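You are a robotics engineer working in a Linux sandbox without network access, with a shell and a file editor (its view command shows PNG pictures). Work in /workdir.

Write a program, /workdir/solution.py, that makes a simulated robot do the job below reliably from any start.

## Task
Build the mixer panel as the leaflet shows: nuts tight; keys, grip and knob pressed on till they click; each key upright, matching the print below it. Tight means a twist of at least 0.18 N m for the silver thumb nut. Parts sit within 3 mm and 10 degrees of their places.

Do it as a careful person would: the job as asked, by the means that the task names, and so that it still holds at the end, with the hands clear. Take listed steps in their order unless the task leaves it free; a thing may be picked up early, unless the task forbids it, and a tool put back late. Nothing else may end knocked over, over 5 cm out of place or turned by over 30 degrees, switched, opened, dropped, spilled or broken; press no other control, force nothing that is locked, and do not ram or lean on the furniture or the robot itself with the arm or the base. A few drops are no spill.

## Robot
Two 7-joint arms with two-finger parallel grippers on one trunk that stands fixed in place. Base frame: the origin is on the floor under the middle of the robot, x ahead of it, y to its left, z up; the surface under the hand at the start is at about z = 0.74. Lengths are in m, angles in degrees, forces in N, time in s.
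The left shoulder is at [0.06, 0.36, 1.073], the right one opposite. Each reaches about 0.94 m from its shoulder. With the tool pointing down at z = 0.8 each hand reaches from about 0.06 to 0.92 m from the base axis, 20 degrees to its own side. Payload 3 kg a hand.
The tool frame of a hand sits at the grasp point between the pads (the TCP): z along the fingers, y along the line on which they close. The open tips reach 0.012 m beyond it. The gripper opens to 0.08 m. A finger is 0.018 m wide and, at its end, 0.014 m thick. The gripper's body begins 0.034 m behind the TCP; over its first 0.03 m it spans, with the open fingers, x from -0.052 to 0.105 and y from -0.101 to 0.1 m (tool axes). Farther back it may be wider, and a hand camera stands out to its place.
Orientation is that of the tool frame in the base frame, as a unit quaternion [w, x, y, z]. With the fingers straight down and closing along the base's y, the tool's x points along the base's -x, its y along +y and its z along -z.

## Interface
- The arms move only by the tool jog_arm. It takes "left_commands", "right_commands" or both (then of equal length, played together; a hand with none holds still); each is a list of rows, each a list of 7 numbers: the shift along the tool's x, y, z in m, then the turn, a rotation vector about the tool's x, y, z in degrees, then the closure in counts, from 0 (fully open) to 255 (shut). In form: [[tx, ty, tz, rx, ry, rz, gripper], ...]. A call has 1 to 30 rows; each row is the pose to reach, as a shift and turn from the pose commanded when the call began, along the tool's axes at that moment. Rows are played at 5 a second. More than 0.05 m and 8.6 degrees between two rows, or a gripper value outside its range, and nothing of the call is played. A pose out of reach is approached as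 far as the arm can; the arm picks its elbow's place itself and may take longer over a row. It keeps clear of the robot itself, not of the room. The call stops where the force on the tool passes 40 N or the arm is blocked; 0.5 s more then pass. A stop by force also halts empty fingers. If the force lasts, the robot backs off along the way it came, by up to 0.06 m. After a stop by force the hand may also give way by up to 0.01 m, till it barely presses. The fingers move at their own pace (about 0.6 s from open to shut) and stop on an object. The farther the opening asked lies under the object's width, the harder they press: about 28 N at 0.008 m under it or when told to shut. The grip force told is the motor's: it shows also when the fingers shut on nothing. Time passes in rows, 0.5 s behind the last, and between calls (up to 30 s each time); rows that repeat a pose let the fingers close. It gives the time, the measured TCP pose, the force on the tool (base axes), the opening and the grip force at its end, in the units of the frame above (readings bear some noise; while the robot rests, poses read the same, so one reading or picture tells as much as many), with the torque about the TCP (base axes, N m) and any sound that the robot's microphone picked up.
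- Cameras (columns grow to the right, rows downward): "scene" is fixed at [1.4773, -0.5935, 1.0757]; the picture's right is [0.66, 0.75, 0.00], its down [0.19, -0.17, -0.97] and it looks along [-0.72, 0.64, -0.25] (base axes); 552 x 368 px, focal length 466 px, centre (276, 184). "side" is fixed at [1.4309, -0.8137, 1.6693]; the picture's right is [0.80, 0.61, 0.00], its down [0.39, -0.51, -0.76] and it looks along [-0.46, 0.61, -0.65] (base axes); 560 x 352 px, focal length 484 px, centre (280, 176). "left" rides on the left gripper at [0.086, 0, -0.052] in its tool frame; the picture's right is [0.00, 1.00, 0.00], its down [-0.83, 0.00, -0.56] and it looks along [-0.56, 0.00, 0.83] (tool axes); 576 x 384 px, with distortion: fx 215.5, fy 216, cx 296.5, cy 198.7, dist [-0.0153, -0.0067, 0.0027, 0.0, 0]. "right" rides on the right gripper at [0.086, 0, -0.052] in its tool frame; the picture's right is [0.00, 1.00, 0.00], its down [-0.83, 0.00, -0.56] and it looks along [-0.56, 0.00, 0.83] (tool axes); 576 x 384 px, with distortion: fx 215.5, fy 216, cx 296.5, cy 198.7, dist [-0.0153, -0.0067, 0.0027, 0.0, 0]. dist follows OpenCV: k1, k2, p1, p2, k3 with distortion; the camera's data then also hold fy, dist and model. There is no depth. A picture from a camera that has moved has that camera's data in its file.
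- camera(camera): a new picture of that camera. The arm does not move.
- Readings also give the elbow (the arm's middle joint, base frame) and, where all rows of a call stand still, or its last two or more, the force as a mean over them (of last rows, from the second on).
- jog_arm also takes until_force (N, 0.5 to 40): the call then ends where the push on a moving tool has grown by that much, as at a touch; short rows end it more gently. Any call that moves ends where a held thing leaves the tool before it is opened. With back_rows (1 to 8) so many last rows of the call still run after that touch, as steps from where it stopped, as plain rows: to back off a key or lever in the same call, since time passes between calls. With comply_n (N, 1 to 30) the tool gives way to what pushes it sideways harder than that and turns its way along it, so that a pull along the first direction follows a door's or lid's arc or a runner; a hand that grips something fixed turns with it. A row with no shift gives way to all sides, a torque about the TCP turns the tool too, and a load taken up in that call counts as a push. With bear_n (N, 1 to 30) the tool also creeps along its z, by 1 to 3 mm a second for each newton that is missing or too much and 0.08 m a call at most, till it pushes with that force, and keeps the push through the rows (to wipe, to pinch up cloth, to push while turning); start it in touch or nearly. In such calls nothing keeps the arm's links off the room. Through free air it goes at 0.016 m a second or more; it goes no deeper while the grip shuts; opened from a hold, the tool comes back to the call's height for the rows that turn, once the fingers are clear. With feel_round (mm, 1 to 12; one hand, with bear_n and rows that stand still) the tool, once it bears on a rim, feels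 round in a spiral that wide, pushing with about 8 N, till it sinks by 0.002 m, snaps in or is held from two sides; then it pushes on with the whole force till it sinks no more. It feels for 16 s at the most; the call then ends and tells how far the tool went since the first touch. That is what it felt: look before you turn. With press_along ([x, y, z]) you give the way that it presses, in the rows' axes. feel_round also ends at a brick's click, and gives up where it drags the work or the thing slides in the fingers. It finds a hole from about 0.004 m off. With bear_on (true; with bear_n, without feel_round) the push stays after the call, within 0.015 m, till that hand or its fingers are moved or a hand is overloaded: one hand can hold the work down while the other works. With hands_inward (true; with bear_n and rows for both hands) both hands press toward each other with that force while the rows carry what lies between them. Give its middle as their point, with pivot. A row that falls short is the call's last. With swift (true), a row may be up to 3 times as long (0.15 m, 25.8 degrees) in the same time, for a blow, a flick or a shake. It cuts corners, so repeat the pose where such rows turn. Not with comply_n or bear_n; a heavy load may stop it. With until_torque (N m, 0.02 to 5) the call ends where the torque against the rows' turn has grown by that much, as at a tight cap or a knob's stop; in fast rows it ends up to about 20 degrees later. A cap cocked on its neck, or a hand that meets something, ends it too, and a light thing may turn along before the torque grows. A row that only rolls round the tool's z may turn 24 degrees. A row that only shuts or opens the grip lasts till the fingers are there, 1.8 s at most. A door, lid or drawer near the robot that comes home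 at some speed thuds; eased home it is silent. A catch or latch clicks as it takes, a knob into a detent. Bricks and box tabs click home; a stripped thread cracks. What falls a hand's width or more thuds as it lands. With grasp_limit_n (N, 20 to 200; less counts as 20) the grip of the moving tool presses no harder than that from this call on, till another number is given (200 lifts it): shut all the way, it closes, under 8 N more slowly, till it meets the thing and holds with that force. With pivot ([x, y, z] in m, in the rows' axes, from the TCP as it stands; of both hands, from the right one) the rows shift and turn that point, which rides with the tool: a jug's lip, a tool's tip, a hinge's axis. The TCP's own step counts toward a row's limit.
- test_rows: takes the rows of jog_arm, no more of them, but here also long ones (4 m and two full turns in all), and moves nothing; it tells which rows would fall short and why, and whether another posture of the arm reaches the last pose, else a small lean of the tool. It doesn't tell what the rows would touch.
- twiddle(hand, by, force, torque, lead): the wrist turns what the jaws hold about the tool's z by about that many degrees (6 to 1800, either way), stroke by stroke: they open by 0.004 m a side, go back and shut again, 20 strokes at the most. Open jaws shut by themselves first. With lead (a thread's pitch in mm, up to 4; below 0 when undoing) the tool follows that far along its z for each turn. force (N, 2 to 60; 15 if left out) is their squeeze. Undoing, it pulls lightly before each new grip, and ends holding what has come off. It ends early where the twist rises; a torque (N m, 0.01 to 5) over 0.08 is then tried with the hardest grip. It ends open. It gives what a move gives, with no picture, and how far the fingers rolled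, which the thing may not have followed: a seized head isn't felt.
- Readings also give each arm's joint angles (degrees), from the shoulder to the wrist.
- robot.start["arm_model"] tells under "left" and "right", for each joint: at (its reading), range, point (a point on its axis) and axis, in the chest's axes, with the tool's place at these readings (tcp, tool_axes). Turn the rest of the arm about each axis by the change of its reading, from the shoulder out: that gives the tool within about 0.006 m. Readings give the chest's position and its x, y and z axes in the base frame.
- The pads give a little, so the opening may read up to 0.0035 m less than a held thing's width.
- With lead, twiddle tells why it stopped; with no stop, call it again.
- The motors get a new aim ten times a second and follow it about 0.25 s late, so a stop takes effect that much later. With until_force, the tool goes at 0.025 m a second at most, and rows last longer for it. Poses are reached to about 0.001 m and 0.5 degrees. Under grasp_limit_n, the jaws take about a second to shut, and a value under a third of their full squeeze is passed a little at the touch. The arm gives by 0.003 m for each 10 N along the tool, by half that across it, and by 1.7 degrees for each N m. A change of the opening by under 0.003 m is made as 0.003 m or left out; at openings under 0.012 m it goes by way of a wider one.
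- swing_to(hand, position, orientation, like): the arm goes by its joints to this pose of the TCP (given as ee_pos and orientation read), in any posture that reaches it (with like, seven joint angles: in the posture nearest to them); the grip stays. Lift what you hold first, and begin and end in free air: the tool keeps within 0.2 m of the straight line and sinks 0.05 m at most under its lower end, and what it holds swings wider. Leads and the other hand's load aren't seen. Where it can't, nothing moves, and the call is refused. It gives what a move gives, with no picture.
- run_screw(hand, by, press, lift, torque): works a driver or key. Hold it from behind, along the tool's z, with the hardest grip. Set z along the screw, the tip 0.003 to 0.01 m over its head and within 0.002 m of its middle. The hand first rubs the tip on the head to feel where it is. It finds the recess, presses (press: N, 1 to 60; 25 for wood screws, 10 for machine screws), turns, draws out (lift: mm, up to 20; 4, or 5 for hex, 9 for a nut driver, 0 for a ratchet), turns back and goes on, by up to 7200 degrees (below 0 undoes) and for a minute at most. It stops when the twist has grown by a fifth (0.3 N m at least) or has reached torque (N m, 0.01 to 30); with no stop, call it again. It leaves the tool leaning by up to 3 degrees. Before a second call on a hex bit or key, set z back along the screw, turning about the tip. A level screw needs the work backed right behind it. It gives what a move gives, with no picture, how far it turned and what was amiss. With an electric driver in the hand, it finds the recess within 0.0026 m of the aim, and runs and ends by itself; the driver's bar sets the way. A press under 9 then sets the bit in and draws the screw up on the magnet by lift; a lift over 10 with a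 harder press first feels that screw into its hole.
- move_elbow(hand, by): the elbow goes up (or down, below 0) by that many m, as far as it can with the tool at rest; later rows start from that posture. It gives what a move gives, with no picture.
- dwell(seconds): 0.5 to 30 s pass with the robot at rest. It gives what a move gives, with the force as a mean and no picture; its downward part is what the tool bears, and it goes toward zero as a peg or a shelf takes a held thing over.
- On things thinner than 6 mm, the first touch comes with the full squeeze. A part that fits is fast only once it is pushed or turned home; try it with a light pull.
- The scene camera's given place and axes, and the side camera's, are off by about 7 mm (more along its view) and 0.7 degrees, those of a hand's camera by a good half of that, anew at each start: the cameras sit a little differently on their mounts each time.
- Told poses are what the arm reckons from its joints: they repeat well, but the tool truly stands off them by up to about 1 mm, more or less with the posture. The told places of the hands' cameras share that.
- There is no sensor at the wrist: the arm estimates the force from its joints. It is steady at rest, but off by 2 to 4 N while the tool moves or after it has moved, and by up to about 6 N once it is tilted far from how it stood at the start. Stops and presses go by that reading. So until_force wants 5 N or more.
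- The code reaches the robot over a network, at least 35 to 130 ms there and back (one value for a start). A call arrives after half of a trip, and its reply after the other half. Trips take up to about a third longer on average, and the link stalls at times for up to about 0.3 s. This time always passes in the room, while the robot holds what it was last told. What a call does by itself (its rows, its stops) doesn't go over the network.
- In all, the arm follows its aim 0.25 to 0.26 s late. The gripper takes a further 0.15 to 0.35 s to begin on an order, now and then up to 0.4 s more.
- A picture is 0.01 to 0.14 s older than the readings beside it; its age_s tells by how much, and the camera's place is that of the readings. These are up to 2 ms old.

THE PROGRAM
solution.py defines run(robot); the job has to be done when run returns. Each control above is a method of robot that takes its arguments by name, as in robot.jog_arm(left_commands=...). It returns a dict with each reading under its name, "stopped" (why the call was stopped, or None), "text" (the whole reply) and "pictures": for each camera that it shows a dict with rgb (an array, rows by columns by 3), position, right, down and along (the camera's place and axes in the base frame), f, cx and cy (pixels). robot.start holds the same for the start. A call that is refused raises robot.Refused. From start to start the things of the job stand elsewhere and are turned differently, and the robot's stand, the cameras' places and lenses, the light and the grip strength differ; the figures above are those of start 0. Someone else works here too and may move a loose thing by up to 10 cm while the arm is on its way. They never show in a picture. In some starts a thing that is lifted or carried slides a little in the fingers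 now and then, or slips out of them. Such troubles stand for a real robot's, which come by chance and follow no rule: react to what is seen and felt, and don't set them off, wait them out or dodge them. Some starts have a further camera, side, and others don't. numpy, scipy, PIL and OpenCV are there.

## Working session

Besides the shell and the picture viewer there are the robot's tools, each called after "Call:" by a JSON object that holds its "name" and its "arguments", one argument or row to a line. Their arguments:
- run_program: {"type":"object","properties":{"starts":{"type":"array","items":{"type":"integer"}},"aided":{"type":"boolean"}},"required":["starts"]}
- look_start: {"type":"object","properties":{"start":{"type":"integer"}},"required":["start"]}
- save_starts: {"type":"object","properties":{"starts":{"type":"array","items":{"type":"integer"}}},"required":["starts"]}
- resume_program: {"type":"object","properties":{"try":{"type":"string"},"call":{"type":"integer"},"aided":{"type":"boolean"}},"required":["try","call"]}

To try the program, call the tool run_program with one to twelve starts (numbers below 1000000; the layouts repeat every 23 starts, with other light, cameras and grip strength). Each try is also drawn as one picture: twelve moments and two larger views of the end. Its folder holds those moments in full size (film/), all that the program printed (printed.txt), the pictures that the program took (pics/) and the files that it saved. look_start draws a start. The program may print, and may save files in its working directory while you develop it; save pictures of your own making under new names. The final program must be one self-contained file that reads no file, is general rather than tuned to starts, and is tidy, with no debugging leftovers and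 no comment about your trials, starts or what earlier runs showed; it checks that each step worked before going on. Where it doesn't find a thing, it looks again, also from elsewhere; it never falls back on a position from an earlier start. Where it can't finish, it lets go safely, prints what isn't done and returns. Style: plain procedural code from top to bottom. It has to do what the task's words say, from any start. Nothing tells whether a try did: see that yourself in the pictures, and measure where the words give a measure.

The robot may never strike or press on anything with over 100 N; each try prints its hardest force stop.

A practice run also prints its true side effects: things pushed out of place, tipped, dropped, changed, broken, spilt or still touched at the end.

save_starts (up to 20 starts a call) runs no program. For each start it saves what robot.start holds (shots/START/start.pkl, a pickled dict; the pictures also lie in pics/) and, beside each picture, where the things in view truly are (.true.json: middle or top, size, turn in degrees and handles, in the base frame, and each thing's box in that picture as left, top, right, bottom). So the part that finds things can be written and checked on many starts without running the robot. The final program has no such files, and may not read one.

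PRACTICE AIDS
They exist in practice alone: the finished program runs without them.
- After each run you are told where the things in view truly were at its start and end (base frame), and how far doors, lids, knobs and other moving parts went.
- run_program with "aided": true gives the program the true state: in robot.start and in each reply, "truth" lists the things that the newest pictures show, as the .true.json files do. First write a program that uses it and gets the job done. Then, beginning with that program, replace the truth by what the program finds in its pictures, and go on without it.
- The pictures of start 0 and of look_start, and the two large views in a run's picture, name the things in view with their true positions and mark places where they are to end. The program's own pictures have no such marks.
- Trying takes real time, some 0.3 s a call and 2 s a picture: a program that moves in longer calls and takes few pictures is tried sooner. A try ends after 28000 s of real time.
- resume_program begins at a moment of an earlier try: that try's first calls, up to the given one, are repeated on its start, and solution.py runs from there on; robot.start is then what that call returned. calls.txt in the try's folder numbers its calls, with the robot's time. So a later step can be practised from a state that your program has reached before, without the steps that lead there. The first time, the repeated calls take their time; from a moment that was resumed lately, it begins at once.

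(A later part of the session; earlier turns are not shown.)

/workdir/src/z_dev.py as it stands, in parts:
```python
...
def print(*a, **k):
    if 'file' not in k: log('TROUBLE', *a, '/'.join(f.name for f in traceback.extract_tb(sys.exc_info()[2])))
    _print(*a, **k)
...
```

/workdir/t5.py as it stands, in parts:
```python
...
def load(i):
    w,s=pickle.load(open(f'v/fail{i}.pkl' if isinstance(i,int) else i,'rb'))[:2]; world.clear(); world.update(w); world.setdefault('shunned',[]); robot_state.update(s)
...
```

Call:
{"name": "run_program", "arguments": {
  "starts": [97,90,91,92,96,98,99,100,103,105,109,110]
}}

```text
start 97: the program ran to its end; ended at 2289 s after 816 calls; force stops 1, the hardest at 64 N; side effects: none; picture: runs/030_start97/film.png
truly, at the start (base frame, m): panel chassis middle [0.907, 0.075, 0.76], turned 17.0 degrees; circuit board middle [0.933, -0.268, 0.763], turned 124.0 degrees; face plate middle [0.899, 0.412, 0.752], turned 107.0 degrees; silver thumb nut middle [0.693, 0.19, 0.748], turned -174.0 degrees; silver thumb nut middle [0.683, 0.136, 0.748], turned -152.0 degrees; silver thumb nut middle [0.694, -0.072, 0.748], turned 77.0 degrees; silver thumb nut middle [0.633, 0.372, 0.748], turned 36.0 degrees; red key cap middle [0.59, -0.304, 0.748], turned 134.0 degrees; red key cap middle [0.727, -0.428, 0.748], turned 7.0 degrees; red key cap middle [0.596, 0.063, 0.748], turned 136.0 degrees; red key cap middle [0.683, -0.167, 0.748], turned 178.0 degrees; green key cap middle [0.754, -0.08, 0.748], turned 122.0 degrees; green key cap middle [0.591, 0.14, 0.748], turned 166.0 degrees; green key cap middle [0.614, -0.202, 0.748], turned 137.0 degrees; green key cap middle [0.684, -0.346, 0.748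], turned -61.0 degrees; white key cap middle [0.733, -0.122, 0.748], turned -143.0 degrees
truly, at the end (base frame, m): panel chassis middle [0.702, 0.097, 0.76], turned -93.0 degrees; circuit board middle [0.703, 0.097, 0.781], turned -93.0 degrees; face plate middle [0.703, 0.096, 0.778], turned -93.0 degrees; silver thumb nut middle [0.754, -0.034, 0.777], turned 169.0 degrees; silver thumb nut middle [0.639, -0.028, 0.777], turned 179.0 degrees; silver thumb nut middle [0.766, 0.222, 0.777], turned 80.0 degrees; silver thumb nut middle [0.65, 0.227, 0.777], turned -9.0 degrees; red key cap middle [0.712, 0.187, 0.775], turned -94.0 degrees; red key cap middle [0.71, 0.155, 0.775], turned -93.0 degrees; red key cap middle [0.709, 0.123, 0.775], turned -93.0 degrees; red key cap middle [0.707, 0.091, 0.775], turned -93.0 degrees; green key cap middle [0.672, 0.189, 0.775], turned -93.0 degrees; green key cap middle [0.67, 0.157, 0.775], turned -93.0 degrees; green key cap middle [0.669, 0.125, 0.775], turned -93.0 degrees; green key cap middle [0.667, 0.093, 0.775], turned -93.0 degrees; white key cap middle [0.703, 0.007, 0.775], turned -93.0 degrees
the chassis is not where it was

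start 90: the program ran to its end; ended at 2017 s after 686 calls; force stops 0; side effects: none; picture: runs/030_start90/film.png
truly, at the start (base frame, m): panel chassis middle [0.701, -0.066, 0.76], turned -87.0 degrees; circuit board middle [0.81, -0.449, 0.763], turned 54.0 degrees; face plate middle [0.817, 0.322, 0.752], turned -84.0 degrees; silver thumb nut middle [0.623, 0.224, 0.748], turned -28.0 degrees; silver thumb nut middle [0.538, 0.256, 0.748], turned 173.0 degrees; silver thumb nut middle [0.841, -0.008, 0.748], turned -70.0 degrees; silver thumb nut middle [0.533, 0.196, 0.748], turned 138.0 degrees; red key cap middle [0.629, -0.389, 0.748], turned -35.0 degrees; red key cap middle [0.555, -0.274, 0.748], turned 75.0 degrees; red key cap middle [0.51, -0.382, 0.748], turned -39.0 degrees; red key cap middle [0.604, -0.494, 0.748], turned -86.0 degrees; green key cap middle [0.722, -0.254, 0.748], turned -67.0 degrees; green key cap middle [0.861, -0.104, 0.748], turned 30.0 degrees; green key cap middle [0.609, -0.337, 0.748], turned 5.0 degrees; green key cap middle [0.59, -0.211, 0.748], turned -104.0 degrees; white key cap middle [0.541, -0.501, 0.748], turned 121.0 degrees
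truly, at the end (base frame, m): panel chassis middle [0.678, -0.046, 0.76], turned -83.0 degrees; circuit board middle [0.679, -0.047, 0.781], turned -83.0 degrees; face plate middle [0.678, -0.046, 0.778], turned -83.0 degrees; silver thumb nut middle [0.719, 0.089, 0.777], turned -58.0 degrees; silver thumb nut middle [0.751, -0.166, 0.777], turned 121.0 degrees; silver thumb nut middle [0.604, 0.074, 0.777], turned 74.0 degrees; silver thumb nut middle [0.636, -0.18, 0.777], turned -118.0 degrees; red key cap middle [0.672, 0.043, 0.775], turned -83.0 degrees; red key cap middle [0.676, 0.012, 0.775], turned -82.0 degrees; red key cap middle [0.68, -0.02, 0.775], turned -84.0 degrees; red key cap middle [0.683, -0.052, 0.775], turned -83.0 degrees; green key cap middle [0.632, 0.038, 0.775], turned -83.0 degrees; green key cap middle [0.636, 0.007, 0.775], turned -83.0 degrees; green key cap middle [0.64, -0.025, 0.775], turned -83.0 degrees; green key cap middle [0.644, -0.057, 0.775], turned -83.0 degrees; white key cap middle [0.694, -0.135, 0.775], turned -83.0 degrees
the red 3 has left the fingers
the right hand was stopped on its way: stopped in row 5 (right hand): the held thing left the tool; the commanded pose is now the measured one

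start 91: the program ran to its end; ended at 2137 s after 741 calls; force stops 0; side effects: none; picture: runs/030_start91/film.png
truly, at the start (base frame, m): panel chassis middle [0.736, 0.081, 0.76], turned 80.0 degrees; circuit board middle [0.891, -0.281, 0.763], turned 44.0 degrees; face plate middle [0.808, 0.418, 0.752], turned -67.0 degrees; silver thumb nut middle [0.549, 0.029, 0.748], turned 88.0 degrees; silver thumb nut middle [0.477, 0.4, 0.748], turned 89.0 degrees; silver thumb nut middle [0.578, -0.035, 0.748], turned 155.0 degrees; silver thumb nut middle [0.637, 0.299, 0.748], turned 19.0 degrees; red key cap middle [0.568, -0.371, 0.748], turned -48.0 degrees; red key cap middle [0.703, -0.205, 0.748], turned 101.0 degrees; red key cap middle [0.612, -0.143, 0.748], turned 137.0 degrees; red key cap middle [0.535, -0.087, 0.748], turned 36.0 degrees; green key cap middle [0.453, -0.259, 0.748], turned 157.0 degrees; green key cap middle [0.666, -0.362, 0.748], turned 173.0 degrees; green key cap middle [0.576, -0.294, 0.748], turned 68.0 degrees; green key cap middle [0.666, -0.13, 0.748], turned 48.0 degrees; white key cap middle [0.577, -0.217, 0.748], turned 155.0 degrees
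truly, at the end (base frame, m): panel chassis middle [0.673, 0.073, 0.76], turned 102.0 degrees; circuit board middle [0.674, 0.073, 0.781], turned 102.0 degrees; face plate middle [0.674, 0.073, 0.778], turned 102.0 degrees; silver thumb nut middle [0.756, -0.04, 0.777], turned -116.0 degrees; silver thumb nut middle [0.59, 0.187, 0.777], turned -120.0 degrees; silver thumb nut middle [0.704, 0.21, 0.777], turned 85.0 degrees; silver thumb nut middle [0.643, -0.064, 0.777], turned -25.0 degrees; red key cap middle [0.689, -0.016, 0.775], turned 102.0 degrees; red key cap middle [0.682, 0.015, 0.775], turned 102.0 degrees; red key cap middle [0.676, 0.046, 0.775], turned 100.0 degrees; red key cap middle [0.669, 0.078, 0.775], turned 101.0 degrees; green key cap middle [0.728, -0.008, 0.775], turned 102.0 degrees; green key cap middle [0.721, 0.023, 0.775], turned 102.0 degrees; green key cap middle [0.715, 0.055, 0.775], turned 102.0 degrees; green key cap middle [0.708, 0.086, 0.775], turned 101.0 degrees; white key cap middle [0.652, 0.16, 0.775], turned 101.0 degrees
the knob has left the fingers
the panel is not where it was
the nut is not between the fingers
the green 3 does not click

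start 92: the program ran to its end; ended at 2316 s after 844 calls; force stops 0; side effects: none; picture: runs/030_start92/film.png
truly, at the start (base frame, m): panel chassis middle [0.771, 0.117, 0.76], turned 91.0 degrees; circuit board middle [0.87, -0.233, 0.763], turned 46.0 degrees; face plate middle [0.888, 0.472, 0.752], turned 136.0 degrees; silver thumb nut middle [0.542, 0.353, 0.748], turned -43.0 degrees; silver thumb nut middle [0.571, 0.087, 0.748], turned 155.0 degrees; silver thumb nut middle [0.65, 0.301, 0.748], turned -2.0 degrees; silver thumb nut middle [0.533, 0.487, 0.748], turned 114.0 degrees; red key cap middle [0.632, -0.089, 0.748], turned 114.0 degrees; red key cap middle [0.565, -0.214, 0.748], turned 177.0 degrees; red key cap middle [0.589, 0.031, 0.748], turned 153.0 degrees; red key cap middle [0.634, 0.081, 0.748], turned 138.0 degrees; green key cap middle [0.635, -0.041, 0.748], turned -115.0 degrees; green key cap middle [0.569, 0.203, 0.748], turned -141.0 degrees; green key cap middle [0.604, -0.357, 0.748], turned 45.0 degrees; green key cap middle [0.612, -0.185, 0.748], turned 154.0 degrees; white key cap middle [0.632, -0.141, 0.748], turned -104.0 degrees
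truly, at the end (base frame, m): panel chassis middle [0.731, 0.255, 0.76], turned 94.0 degrees; circuit board middle [0.732, 0.256, 0.781], turned 94.0 degrees; face plate middle [0.731, 0.256, 0.778], turned 94.0 degrees; silver thumb nut middle [0.781, 0.387, 0.777], turned -74.0 degrees; silver thumb nut middle [0.797, 0.131, 0.777], turned -48.0 degrees; silver thumb nut middle [0.665, 0.379, 0.777], turned 14.0 degrees; silver thumb nut middle [0.681, 0.124, 0.777], turned -108.0 degrees; red key cap middle [0.734, 0.166, 0.775], turned 94.0 degrees; red key cap middle [0.732, 0.198, 0.775], turned 94.0 degrees; red key cap middle [0.73, 0.23, 0.775], turned 94.0 degrees; red key cap middle [0.728, 0.262, 0.775], turned 93.0 degrees; green key cap middle [0.774, 0.169, 0.775], turned 93.0 degrees; green key cap middle [0.772, 0.201, 0.775], turned 94.0 degrees; green key cap middle [0.77, 0.232, 0.775], turned 94.0 degrees; green key cap middle [0.767, 0.264, 0.775], turned 94.0 degrees; white key cap middle [0.722, 0.346, 0.775], turned 94.0 degrees
something is in the way at the grip
the board has left the fingers
the green 4 does not click
the panel is not where it was
the right hand was stopped on its way: stopped in row 5 (right hand): the held thing left the tool; the commanded pose is now the measured one

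start 96: the program ran to its end; ended at 1718 s after 566 calls; force stops 2, the hardest at 51 N; side effects: none; picture: runs/030_start96/film.png
truly, at the start (base frame, m): panel chassis middle [0.506, -0.232, 0.76], turned 177.0 degrees; circuit board middle [0.518, 0.089, 0.763], turned 104.0 degrees; face plate middle [0.679, -0.664, 0.752], turned -82.0 degrees; silver thumb nut middle [0.678, -0.354, 0.748], turned -18.0 degrees; silver thumb nut middle [0.619, -0.35, 0.748], turned 152.0 degrees; silver thumb nut middle [0.497, -0.428, 0.748], turned -134.0 degrees; silver thumb nut middle [0.781, -0.364, 0.748], turned -54.0 degrees; red key cap middle [0.751, 0.076, 0.748], turned -149.0 degrees; red key cap middle [0.702, 0.319, 0.748], turned -34.0 degrees; red key cap middle [0.795, -0.198, 0.748], turned 82.0 degrees; red key cap middle [0.777, 0.294, 0.748], turned -88.0 degrees; green key cap middle [0.696, -0.257, 0.748], turned 10.0 degrees; green key cap middle [0.746, -0.111, 0.748], turned -139.0 degrees; green key cap middle [0.838, 0.134, 0.748], turned -138.0 degrees; green key cap middle [0.833, -0.007, 0.748], turned -163.0 degrees; white key cap middle [0.796, 0.032, 0.748], turned -180.0 degrees
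truly, at the end (base frame, m): panel chassis middle [0.504, -0.231, 0.76], turned 176.0 degrees; circuit board middle [0.505, -0.232, 0.781], turned 176.0 degrees; face plate middle [0.505, -0.231, 0.778], turned 177.0 degrees; silver thumb nut middle [0.38, -0.165, 0.777], turned -7.0 degrees; silver thumb nut middle [0.636, -0.182, 0.777], turned 154.0 degrees; silver thumb nut middle [0.628, -0.297, 0.777], turned -117.0 degrees; silver thumb nut middle [0.373, -0.281, 0.777], turned -108.0 degrees; red key cap middle [0.594, -0.241, 0.775], turned 176.0 degrees; red key cap middle [0.562, -0.239, 0.775], turned 176.0 degrees; red key cap middle [0.53, -0.237, 0.775], turned 176.0 degrees; red key cap middle [0.498, -0.235, 0.775], turned 176.0 degrees; green key cap middle [0.597, -0.201, 0.775], turned 176.0 degrees; green key cap middle [0.565, -0.199, 0.775], turned 176.0 degrees; green key cap middle [0.533, -0.197, 0.775], turned 177.0 degrees; green key cap middle [0.501, -0.195, 0.775], turned 175.0 degrees; white key cap middle [0.415, -0.23, 0.775], turned 177.0 degrees
the green 4 lies otherwise than planned

start 98: the program ran to its end; ended at 1838 s after 595 calls; force stops 0; side effects: none; picture: runs/030_start98/film.png
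truly, at the start (base frame, m): panel chassis middle [0.745, 0.023, 0.76], turned 163.0 degrees; circuit board middle [0.81, -0.372, 0.763], turned 104.0 degrees; face plate middle [0.815, 0.323, 0.752], turned -140.0 degrees; silver thumb nut middle [0.396, 0.284, 0.748], turned 96.0 degrees; silver thumb nut middle [0.499, 0.235, 0.748], turned -40.0 degrees; silver thumb nut middle [0.436, 0.348, 0.748], turned 158.0 degrees; silver thumb nut middle [0.543, 0.343, 0.748], turned 71.0 degrees; red key cap middle [0.654, -0.337, 0.748], turned 46.0 degrees; red key cap middle [0.567, -0.136, 0.748], turned -30.0 degrees; red key cap middle [0.62, -0.211, 0.748], turned -70.0 degrees; red key cap middle [0.502, -0.244, 0.748], turned -136.0 degrees; green key cap middle [0.53, -0.336, 0.748], turned -166.0 degrees; green key cap middle [0.742, -0.162, 0.748], turned 10.0 degrees; green key cap middle [0.384, -0.256, 0.748], turned 82.0 degrees; green key cap middle [0.626, -0.295, 0.748], turned 94.0 degrees; white key cap middle [0.507, -0.045, 0.748], turned 19.0 degrees
truly, at the end (base frame, m): panel chassis middle [0.662, 0.026, 0.76], turned 112.0 degrees; circuit board middle [0.663, 0.025, 0.781], turned 112.0 degrees; face plate middle [0.662, 0.026, 0.778], turned 112.0 degrees; silver thumb nut middle [0.667, 0.166, 0.777], turned 35.0 degrees; silver thumb nut middle [0.764, -0.071, 0.777], turned 177.0 degrees; silver thumb nut middle [0.56, 0.122, 0.777], turned -59.0 degrees; silver thumb nut middle [0.656, -0.115, 0.777], turned 15.0 degrees; red key cap middle [0.693, -0.06, 0.775], turned 112.0 degrees; red key cap middle [0.681, -0.03, 0.775], turned 112.0 degrees; red key cap middle [0.669, 0.0, 0.775], turned 112.0 degrees; red key cap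 middle [0.657, 0.029, 0.775], turned 112.0 degrees; green key cap middle [0.73, -0.045, 0.775], turned 111.0 degrees; green key cap middle [0.718, -0.015, 0.775], turned 112.0 degrees; green key cap middle [0.706, 0.015, 0.775], turned 112.0 degrees; green key cap middle [0.694, 0.044, 0.775], turned 112.0 degrees; white key cap middle [0.625, 0.107, 0.775], turned 111.0 degrees
no hand can bring the green 3 to its place

start 99: the program ran to its end; ended at 2241 s after 791 calls; force stops 1, the hardest at 47 N; side effects: none; picture: runs/030_start99/film.png
truly, at the start (base frame, m): panel chassis middle [0.669, 0.006, 0.76], turned 84.0 degrees; circuit board middle [0.783, -0.414, 0.763], turned 2.0 degrees; face plate middle [0.823, 0.406, 0.752], turned -19.0 degrees; silver thumb nut middle [0.621, 0.243, 0.748], turned 20.0 degrees; silver thumb nut middle [0.48, 0.196, 0.748], turned 152.0 degrees; silver thumb nut middle [0.583, 0.345, 0.748], turned -170.0 degrees; silver thumb nut middle [0.473, 0.021, 0.748], turned -94.0 degrees; red key cap middle [0.612, -0.186, 0.748], turned 127.0 degrees; red key cap middle [0.692, -0.245, 0.748], turned -100.0 degrees; red key cap middle [0.516, -0.117, 0.748], turned 108.0 degrees; red key cap middle [0.526, -0.256, 0.748], turned 2.0 degrees; green key cap middle [0.482, -0.368, 0.748], turned 118.0 degrees; green key cap middle [0.461, -0.119, 0.748], turned 166.0 degrees; green key cap middle [0.489, -0.044, 0.748], turned 30.0 degrees; green key cap middle [0.529, -0.53, 0.748], turned 54.0 degrees; white key cap middle [0.481, -0.327, 0.748], turned -45.0 degrees
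truly, at the end (base frame, m): panel chassis middle [0.668, 0.006, 0.76], turned 84.0 degrees; circuit board middle [0.668, 0.004, 0.781], turned 84.0 degrees; face plate middle [0.668, 0.005, 0.778], turned 84.0 degrees; silver thumb nut middle [0.596, -0.115, 0.777], turned -25.0 degrees; silver thumb nut middle [0.739, 0.127, 0.777], turned 152.0 degrees; silver thumb nut middle [0.624, 0.139, 0.777], turned 169.0 degrees; silver thumb nut middle [0.712, -0.128, 0.777], turned -47.0 degrees; red key cap middle [0.655, -0.085, 0.775], turned 84.0 degrees; red key cap middle [0.658, -0.053, 0.775], turned 83.0 degrees; red key cap middle [0.662, -0.021, 0.775], turned 84.0 degrees; red key cap middle [0.665, 0.011, 0.775], turned 84.0 degrees; green key cap middle [0.695, -0.089, 0.775], turned 84.0 degrees; green key cap middle [0.698, -0.057, 0.775], turned 83.0 degrees; green key cap middle [0.701, -0.025, 0.775], turned 84.0 degrees; green key cap middle [0.705, 0.007, 0.775], turned 83.0 degrees; white key cap middle [0.674, 0.094, 0.775], turned 83.0 degrees
the nut has left the fingers
the left hand was stopped on its way: stopped in row 26 (left hand): the held thing left the tool; the commanded pose is now the measured one
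the nut has left the fingers
the left hand was stopped on its way: stopped in row 5 (left hand): the held thing left the tool; the commanded pose is now the measured one
the right hand was stopped on its way: stopped in row 5 (right hand): the held thing left the tool; the commanded pose is now the measured one
the right hand was stopped on its way: stopped in row 5 (right hand): the held thing left the tool; the commanded pose is now the measured one
the left hand was stopped on its way: stopped in row 4 (left hand): the held thing left the tool; the commanded pose is now the measured one

start 100: the program ran to its end; ended at 1865 s after 624 calls; force stops 0; side effects: none; picture: runs/030_start100/film.png
truly, at the start (base frame, m): panel chassis middle [0.414, -0.137, 0.76], turned -28.0 degrees; circuit board middle [0.462, 0.127, 0.763], turned 179.0 degrees; face plate middle [0.484, -0.471, 0.752], turned -172.0 degrees; silver thumb nut middle [0.766, -0.367, 0.748], turned 67.0 degrees; silver thumb nut middle [0.749, -0.237, 0.748], turned 129.0 degrees; silver thumb nut middle [0.715, -0.158, 0.748], turned 143.0 degrees; silver thumb nut middle [0.714, -0.464, 0.748], turned 33.0 degrees; red key cap middle [0.784, 0.197, 0.748], turned 35.0 degrees; red key cap middle [0.692, 0.123, 0.748], turned -24.0 degrees; red key cap middle [0.751, 0.306, 0.748], turned -114.0 degrees; red key cap middle [0.695, -0.062, 0.748], turned -134.0 degrees; green key cap middle [0.792, 0.06, 0.748], turned 87.0 degrees; green key cap middle [0.694, 0.078, 0.748], turned 179.0 degrees; green key cap middle [0.65, 0.04, 0.748], turned -126.0 degrees; green key cap middle [0.638, 0.086, 0.748], turned 156.0 degrees; white key cap middle [0.77, -0.055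, 0.748], turned 37.0 degrees
truly, at the end (base frame, m): panel chassis middle [0.412, -0.136, 0.76], turned -29.0 degrees; circuit board middle [0.412, -0.135, 0.781], turned -29.0 degrees; face plate middle [0.411, -0.136, 0.778], turned -28.0 degrees; silver thumb nut middle [0.496, -0.248, 0.777], turned 75.0 degrees; silver thumb nut middle [0.327, -0.024, 0.777], turned 145.0 degrees; silver thumb nut middle [0.271, -0.126, 0.777], turned 158.0 degrees; silver thumb nut middle [0.552, -0.146, 0.777], turned 51.0 degrees; red key cap middle [0.335, -0.089, 0.775], turned -28.0 degrees; red key cap middle [0.363, -0.104, 0.775], turned -28.0 degrees; red key cap middle [0.391, -0.119, 0.775], turned -28.0 degrees; red key cap middle [0.419, -0.135, 0.775], turned -28.0 degrees; green key cap middle [0.316, -0.124, 0.775], turned -29.0 degrees; green key cap middle [0.344, -0.139, 0.775], turned -28.0 degrees; green key cap middle [0.372, -0.155, 0.775], turned -28.0 degrees; green key cap middle [0.4, -0.17, 0.775], turned -28.0 degrees; white key cap middle [0.493, -0.175, 0.775], turned -29.0 degrees
a nut part is not where it was
the green 1 does not click

start 103: the program ran to its end; ended at 1810 s after 607 calls; force stops 0; side effects: none; picture: runs/030_start103/film.png
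truly, at the start (base frame, m): panel chassis middle [0.715, -0.032, 0.76], turned -177.0 degrees; circuit board middle [0.728, -0.352, 0.763], turned 68.0 degrees; face plate middle [0.696, 0.339, 0.752], turned -3.0 degrees; silver thumb nut middle [0.549, 0.102, 0.748], turned 177.0 degrees; silver thumb nut middle [0.719, 0.18, 0.748], turned 0.0 degrees; silver thumb nut middle [0.816, 0.124, 0.748], turned 41.0 degrees; silver thumb nut middle [0.482, 0.403, 0.748], turned 139.0 degrees; red key cap middle [0.479, -0.364, 0.748], turned 83.0 degrees; red key cap middle [0.466, -0.258, 0.748], turned 5.0 degrees; red key cap middle [0.533, -0.341, 0.748], turned 127.0 degrees; red key cap middle [0.495, 0.065, 0.748], turned 5.0 degrees; green key cap middle [0.68, -0.151, 0.748], turned -13.0 degrees; green key cap middle [0.555, -0.193, 0.748], turned 82.0 degrees; green key cap middle [0.554, -0.396, 0.748], turned -147.0 degrees; green key cap middle [0.53, -0.255, 0.748], turned 12.0 degrees; white key cap middle [0.458, -0.304, 0.748], turned -174.0 degrees
truly, at the end (base frame, m): panel chassis middle [0.644, -0.014, 0.76], turned -121.0 degrees; circuit board middle [0.644, -0.013, 0.781], turned -121.0 degrees; face plate middle [0.644, -0.013, 0.778], turned -121.0 degrees; silver thumb nut middle [0.659, 0.125, 0.777], turned 173.0 degrees; silver thumb nut middle [0.759, 0.067, 0.777], turned -5.0 degrees; silver thumb nut middle [0.529, -0.095, 0.777], turned 11.0 degrees; silver thumb nut middle [0.629, -0.154, 0.777], turned -150.0 degrees; red key cap middle [0.693, 0.062, 0.775], turned -121.0 degrees; red key cap middle [0.677, 0.035, 0.775], turned -121.0 degrees; red key cap middle [0.661, 0.007, 0.775], turned -121.0 degrees; red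 key cap middle [0.644, -0.02, 0.775], turned -120.0 degrees; green key cap middle [0.659, 0.083, 0.775], turned -120.0 degrees; green key cap middle [0.643, 0.055, 0.775], turned -121.0 degrees; green key cap middle [0.626, 0.027, 0.775], turned -121.0 degrees; green key cap middle [0.61, 0.0, 0.775], turned -121.0 degrees; white key cap middle [0.602, -0.093, 0.775], turned -120.0 degrees

start 105: the program ran to its end; ended at 1966 s after 650 calls; force stops 0; side effects: none; picture: runs/030_start105/film.png
truly, at the start (base frame, m): panel chassis middle [0.782, 0.171, 0.76], turned -162.0 degrees; circuit board middle [0.775, -0.243, 0.763], turned 130.0 degrees; face plate middle [0.693, 0.443, 0.752], turned -16.0 degrees; silver thumb nut middle [0.494, 0.375, 0.748], turned -114.0 degrees; silver thumb nut middle [0.556, 0.029, 0.748], turned -65.0 degrees; silver thumb nut middle [0.485, 0.188, 0.748], turned -86.0 degrees; silver thumb nut middle [0.554, 0.102, 0.748], turned 142.0 degrees; red key cap middle [0.568, -0.147, 0.748], turned -118.0 degrees; red key cap middle [0.463, -0.2, 0.748], turned -4.0 degrees; red key cap middle [0.562, -0.393, 0.748], turned -84.0 degrees; red key cap middle [0.505, -0.032, 0.748], turned 143.0 degrees; green key cap middle [0.358, -0.157, 0.748], turned -139.0 degrees; green key cap middle [0.657, -0.008, 0.748], turned 121.0 degrees; green key cap middle [0.589, -0.019, 0.748], turned 81.0 degrees; green key cap middle [0.583, -0.072, 0.748], turned 89.0 degrees; white key cap middle [0.525, -0.203, 0.748], turned 82.0 degrees
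truly, at the end (base frame, m): panel chassis middle [0.664, 0.182, 0.76], turned -157.0 degrees; circuit board middle [0.665, 0.182, 0.781], turned -157.0 degrees; face plate middle [0.665, 0.182, 0.778], turned -157.0 degrees; silver thumb nut middle [0.524, 0.185, 0.777], turned -143.0 degrees; silver thumb nut middle [0.805, 0.178, 0.777], turned -56.0 degrees; silver thumb nut middle [0.76, 0.285, 0.777], turned 42.0 degrees; silver thumb nut middle [0.569, 0.078, 0.777], turned 123.0 degrees; red key cap middle [0.75, 0.213, 0.775], turned -158.0 degrees; red key cap middle [0.72, 0.201, 0.775], turned -157.0 degrees; red key cap middle [0.691, 0.189, 0.775], turned -158.0 degrees; red key cap middle [0.661, 0.176, 0.775], turned -157.0 degrees; green key cap middle [0.734, 0.25, 0.775], turned -157.0 degrees; green key cap middle [0.705, 0.238, 0.775], turned -157.0 degrees; green key cap middle [0.675, 0.225, 0.775], turned -158.0 degrees; green key cap middle [0.646, 0.213, 0.775], turned -157.0 degrees; white key cap middle [0.584, 0.143, 0.775], turned -157.0 degrees
no hand can bring the green 1 to its place
no hand can bring the green 1 to its place
the grip has left the fingers

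start 109: the program ran to its end; ended at 1900 s after 631 calls; force stops 0; side effects: none; picture: runs/030_start109/film.png
truly, at the start (base frame, m): panel chassis middle [0.827, -0.006, 0.76], turned 132.0 degrees; circuit board middle [0.769, -0.379, 0.763], turned 83.0 degrees; face plate middle [0.835, 0.281, 0.752], turned 172.0 degrees; silver thumb nut middle [0.594, -0.068, 0.748], turned -121.0 degrees; silver thumb nut middle [0.647, 0.187, 0.748], turned 84.0 degrees; silver thumb nut middle [0.632, 0.252, 0.748], turned -57.0 degrees; silver thumb nut middle [0.643, 0.467, 0.748], turned -56.0 degrees; red key cap middle [0.595, -0.128, 0.748], turned 100.0 degrees; red key cap middle [0.431, -0.263, 0.748], turned -123.0 degrees; red key cap middle [0.588, -0.343, 0.748], turned -115.0 degrees; red key cap middle [0.545, 0.041, 0.748], turned -57.0 degrees; green key cap middle [0.642, -0.288, 0.748], turned -89.0 degrees; green key cap middle [0.507, -0.314, 0.748], turned -57.0 degrees; green key cap middle [0.593, -0.394, 0.748], turned -18.0 degrees; green key cap middle [0.526, -0.18, 0.748], turned -13.0 degrees; white key cap middle [0.535, -0.386, 0.748], turned 2.0 degrees
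truly, at the end (base frame, m): panel chassis middle [0.699, -0.029, 0.76], turned 100.0 degrees; circuit board middle [0.7, -0.028, 0.781], turned 100.0 degrees; face plate middle [0.699, -0.028, 0.778], turned 100.0 degrees; silver thumb nut middle [0.779, -0.145, 0.777], turned -150.0 degrees; silver thumb nut middle [0.664, -0.165, 0.777], turned 21.0 degrees; silver thumb nut middle [0.734, 0.107, 0.777], turned -69.0 degrees; silver thumb nut middle [0.62, 0.087, 0.777], turned -102.0 degrees; red key cap middle [0.712, -0.118, 0.775], turned 99.0 degrees; red key cap middle [0.706, -0.086, 0.775], turned 100.0 degrees; red key cap middle [0.701, -0.055, 0.775], turned 100.0 degrees; red key cap middle [0.695, -0.023, 0.775], turned 100.0 degrees; green key cap middle [0.751, -0.111, 0.775], turned 100.0 degrees; green key cap middle [0.746, -0.079, 0.775], turned 100.0 degrees; green key cap middle [0.74, -0.048, 0.775], turned 100.0 degrees; green key cap middle [0.735, -0.016, 0.775], turned 101.0 degrees; white key cap middle [0.68, 0.06, 0.775], turned 99.0 degrees
no hand can bring the red 2 to its place
no hand can bring the red 2 to its place
no hand can bring the red 2 to its place

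start 110: the program ran to its end; ended at 2046 s after 728 calls; force stops 0; side effects: none; picture: runs/030_start110/film.png
truly, at the start (base frame, m): panel chassis middle [0.845, 0.011, 0.76], turned -83.0 degrees; circuit board middle [0.832, -0.404, 0.763], turned 73.0 degrees; face plate middle [0.81, 0.331, 0.752], turned 40.0 degrees; silver thumb nut middle [0.585, -0.003, 0.748], turned 62.0 degrees; silver thumb nut middle [0.722, 0.062, 0.748], turned -98.0 degrees; silver thumb nut middle [0.473, 0.29, 0.748], turned -147.0 degrees; silver thumb nut middle [0.659, 0.003, 0.748], turned 140.0 degrees; red key cap middle [0.561, -0.233, 0.748], turned 177.0 degrees; red key cap middle [0.788, -0.178, 0.748], turned 170.0 degrees; red key cap middle [0.601, -0.234, 0.748], turned 111.0 degrees; red key cap middle [0.686, -0.129, 0.748], turned -15.0 degrees; green key cap middle [0.656, -0.332, 0.748], turned 179.0 degrees; green key cap middle [0.536, -0.416, 0.748], turned -158.0 degrees; green key cap middle [0.666, -0.213, 0.748], turned 54.0 degrees; green key cap middle [0.742, -0.208, 0.748], turned -99.0 degrees; white key cap middle [0.642, -0.049, 0.748], turned 68.0 degrees
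truly, at the end (base frame, m): panel chassis middle [0.685, -0.009, 0.76], turned -80.0 degrees; circuit board middle [0.686, -0.009, 0.781], turned -80.0 degrees; face plate middle [0.686, -0.009, 0.778], turned -80.0 degrees; silver thumb nut middle [0.764, -0.125, 0.777], turned -167.0 degrees; silver thumb nut middle [0.72, 0.127, 0.777], turned -102.0 degrees; silver thumb nut middle [0.65, -0.145, 0.777], turned -162.0 degrees; silver thumb nut middle [0.606, 0.107, 0.777], turned 137.0 degrees; red key cap middle [0.675, 0.08, 0.775], turned -80.0 degrees; red key cap middle [0.68, 0.049, 0.775], turned -80.0 degrees; red key cap middle [0.686, 0.017, 0.775], turned -80.0 degrees; red key cap middle [0.691, -0.014, 0.775], turned -80.0 degrees; green key cap middle [0.635, 0.073, 0.775], turned -80.0 degrees; green key cap middle [0.641, 0.042, 0.775], turned -80.0 degrees; green key cap middle [0.646, 0.01, 0.775], turned -80.0 degrees; green key cap middle [0.652, -0.021, 0.775], turned -80.0 degrees; white key cap middle [0.706, -0.097, 0.775], turned -80.0 degrees
the red 3 does not click
```

```bash
cd /workdir && cmp solution.py bak/final_1445.py && ls runs/030_start97 runs/030_start97/film && ls runs/030_start97/pics | tail -5 && tail -5 runs/030_start97/calls.txt | cut -c1-300 && python3 -c "
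from PIL import Image; import glob
for f in sorted(glob.glob('runs/030_start97/film/*'))[-4:]: print(f, Image.open(f).size)
print(Image.open('runs/030_start97/film.png').size)"
```

```text
runs/030_start97:
calls.txt
film
film.png
pics
printed.txt
solution.py

runs/030_start97/film:
00_0s.png
01_63s.png
02_112s.png
03_184s.png
04_304s.png
05_430s.png
06_665s.png
07_916s.png
08_1204s.png
09_1625s.png
10_1900s.png
11_2289s.png
860_right.png
862_right.json
862_right.png
870_right.json
870_right.png
812 2280.2 s jog_arm
813 2282.6 s jog_arm
814 2284.0 s jog_arm
815 2285.0 s jog_arm
816 2289.4 s jog_arm
runs/030_start97/film/08_1204s.png (640, 400)
runs/030_start97/film/09_1625s.png (640, 400)
runs/030_start97/film/10_1900s.png (640, 400)
runs/030_start97/film/11_2289s.png (640, 400)
(1280, 1000)
```

View /workdir/runs/030_start97/film.png

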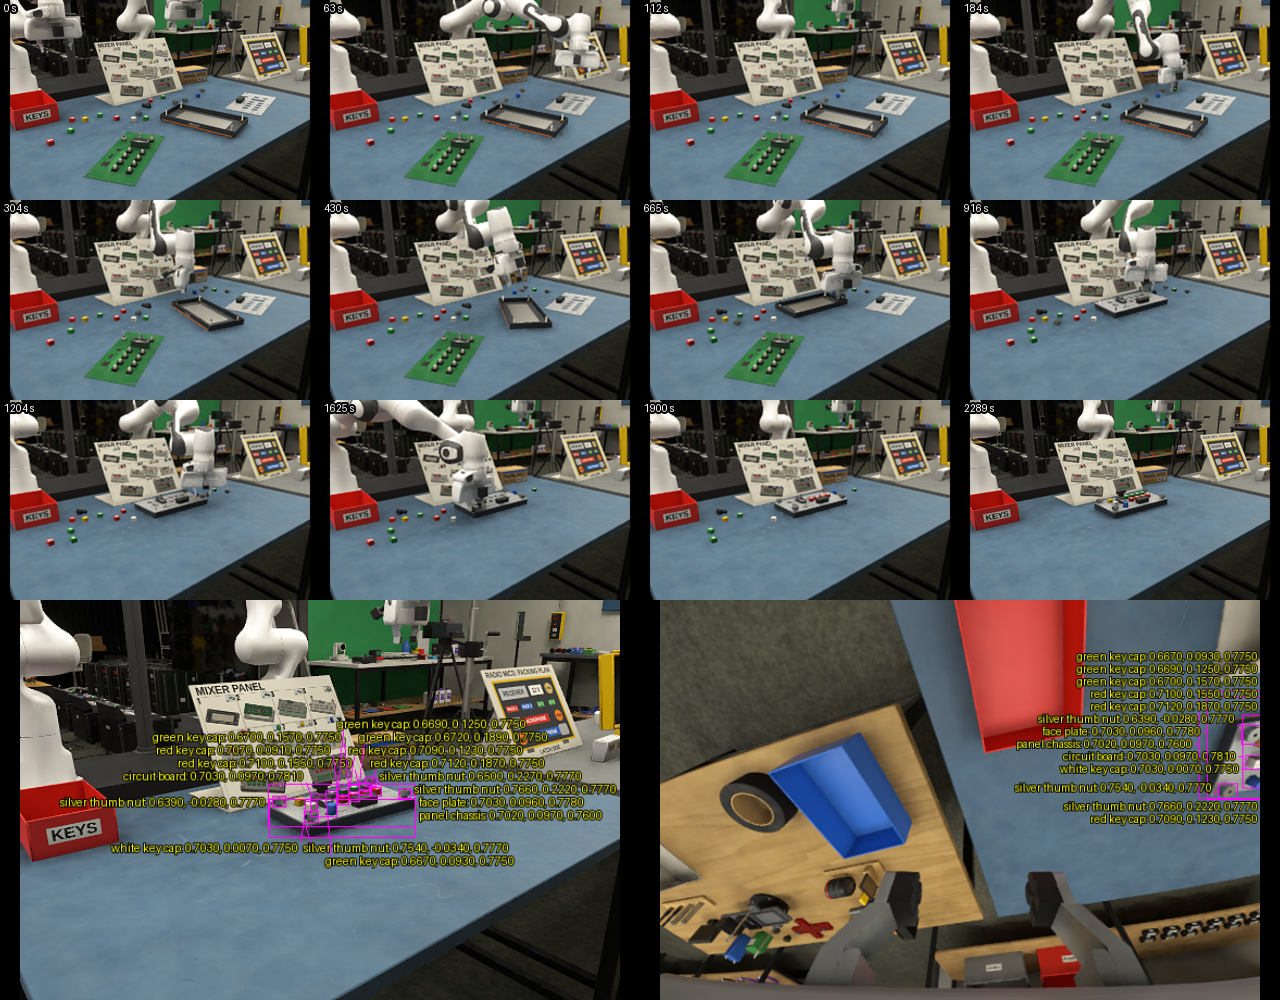

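```bash
cd /workdir && cat > t51.py <<'EOF'
import sys,glob,cv2,numpy as np,json,os
run=sys.argv[1]; S=list(map(int,sys.argv[2:]))
ims=[]
for s in S:
    f=sorted(glob.glob(f'runs/{run}_start{s}/film/11_*'))[0]; im=cv2.imread(f)
    cv2.putText(im,str(s),(5,25),0,0.8,(0,255,255),2); ims.append(im)
for k in range(0,len(ims),6):
    g=ims[k:k+6]
    cv2.imwrite(f'v/end{k//6}.png',np.vstack([np.hstack(g[i:i+2]) for i in range(0,len(g),2)]))
EOF
python3 t51.py 030 97 90 91 92 96 98 99 100 103 105 109 110; ls runs/030_start97/pics | tail -12; cat runs/030_start97/pics/870_right.json | head -c 600; grep -n "camera" runs/030_start97/calls.txt | tail -5
```

```text
833_left.json
833_left.png
836_right.json
836_right.png
848_right.json
848_right.png
860_right.json
860_right.png
862_right.json
862_right.png
870_right.json
870_right.png
{"position": [0.5991, 0.0524, 0.8859], "right": [0.0517, 0.9986, 0.0021], "down": [0.8226, -0.0437, 0.567], "along": [0.5663, -0.0276, -0.8237], "f": 215.5, "cx": 296.5, "cy": 198.7, "fy": 216.0, "dist": [-0.0153, -0.0067, 0.0027, 0.0, 0], "model": "radial", "age_s": 0.019}774:774 2211.7 s camera
785:785 2230.8 s camera
797:797 2250.0 s camera
799:799 2260.0 s camera
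807:807 2272.6 s camera
```

View /workdir/v/end0.png

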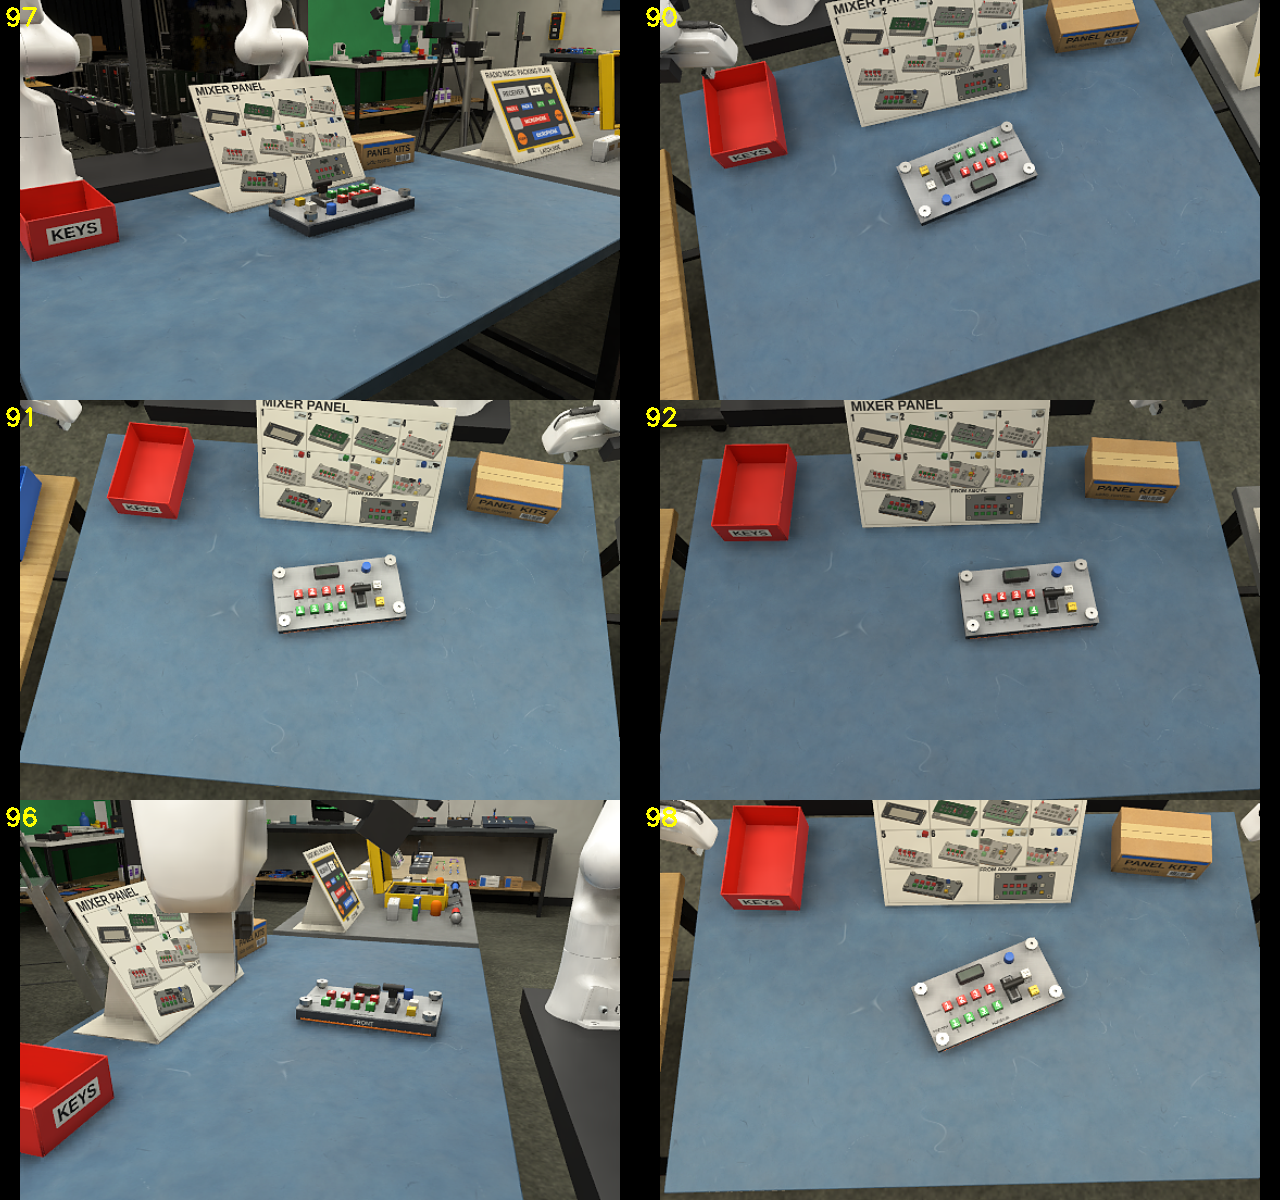

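View /workdir/v/end1.png

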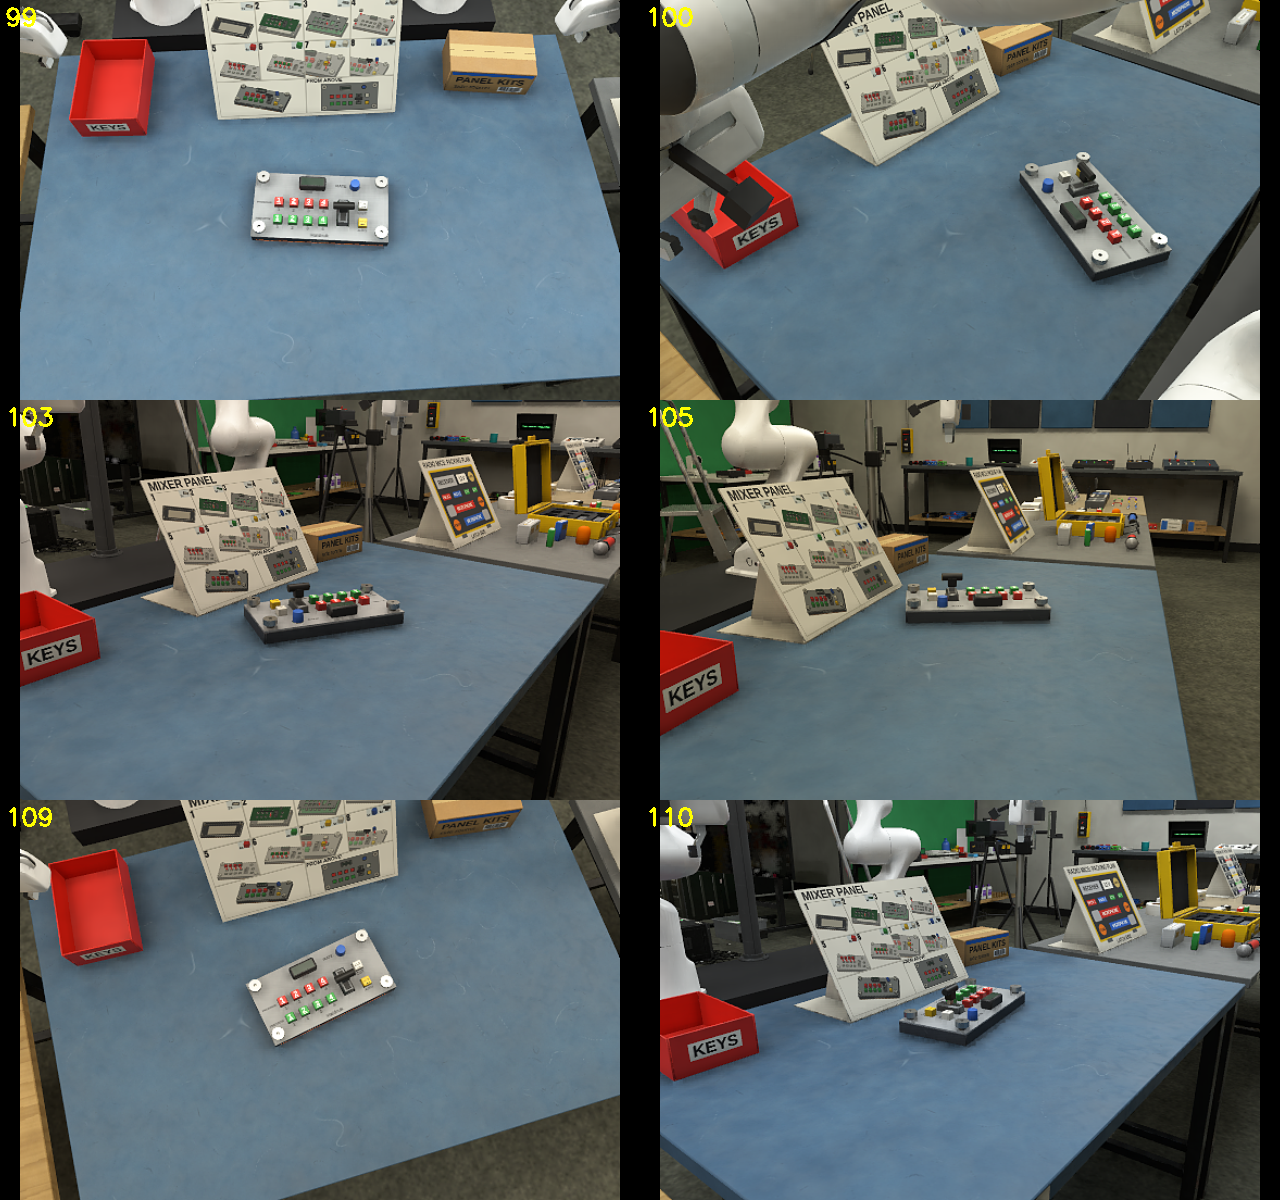

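```bash
cd /workdir && cat > t52.py <<'EOF'
import glob,cv2,numpy as np,json
END={97:(.703,.096,-93),90:(.678,-.046,-83),91:(.674,.073,102),92:(.731,.256,94),96:(.505,-.231,176.5),98:(.662,.026,112),99:(.668,.005,84),100:(.411,-.136,-28),103:(.644,-.013,-121),105:(.665,.182,-157),109:(.699,-.028,100),110:(.686,-.009,-80)}
def proj(c,P):
    R=np.array([c['right'],c['down'],c['along']]); Q=(P-c['position'])@R.T
    x,y=Q[...,0]/Q[...,2],Q[...,1]/Q[...,2]; k1,k2,p1,p2,_=c['dist']; r=x*x+y*y; g=1+k1*r+k2*r*r
    return np.stack([c['cx']+c['f']*(x*g+2*p1*x*y+p2*(r+2*x*x)),c['cy']+c['fy']*(y*g+p1*(r+2*y*y)+2*p2*x*y)],-1),Q[...,2]
rows=[]
for s,(x,y,a) in END.items():
    a=np.radians(a); u,v=np.meshgrid(np.linspace(-.115,.115,620),np.linspace(.05,-.06,297))
    P=np.stack([x+np.cos(a)*u-np.sin(a)*v,y+np.sin(a)*u+np.cos(a)*v,u*0+.783],-1)
    fs=sorted(glob.glob(f'runs/030_start{s}/pics/*.json'),key=lambda f:int(f.split('/')[-1].split('_')[0]))[-6:]
    acc=np.zeros((*u.shape,3)); W=np.zeros(u.shape)
    cand=[]
    for f in fs:
        c=json.load(open(f))
        if 'dist' not in c: continue
        px,z=proj(c,P); im=cv2.imread(f[:-4]+'png')
        ok=(z>0.02)&(px[...,0]>0)&(px[...,0]<575)&(px[...,1]>0)&(px[...,1]<383)
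        w=cv2.remap(im,px[...,0].astype('f4'),px[...,1].astype('f4'),cv2.INTER_CUBIC)*ok[...,None]
        hsv=cv2.cvtColor(w.astype('u1'),cv2.COLOR_BGR2HSV); yel=((hsv[...,0]>18)&(hsv[...,0]<35)&(hsv[...,1]>120)&(hsv[...,2]>120))[200:290,520:].sum()
        cand.append((min(yel,1500)/np.linalg.norm(P[240,570]-c['position']),f,w.astype('u1')))
    _,f,w=max(cand,key=lambda t:t[0]); w=w.copy(); cv2.putText(w,f'{s} {f.split("/")[-1]}',(5,20),0,0.6,(0,255,255),2); rows.append(w)
for k in (0,1): g=rows[6*k:6*k+6]; cv2.imwrite(f'v/leg{k}.png',np.vstack([np.hstack(g[i:i+2]) for i in (0,2,4)]))
EOF
python3 t52.py
```

```text
(no output)
```

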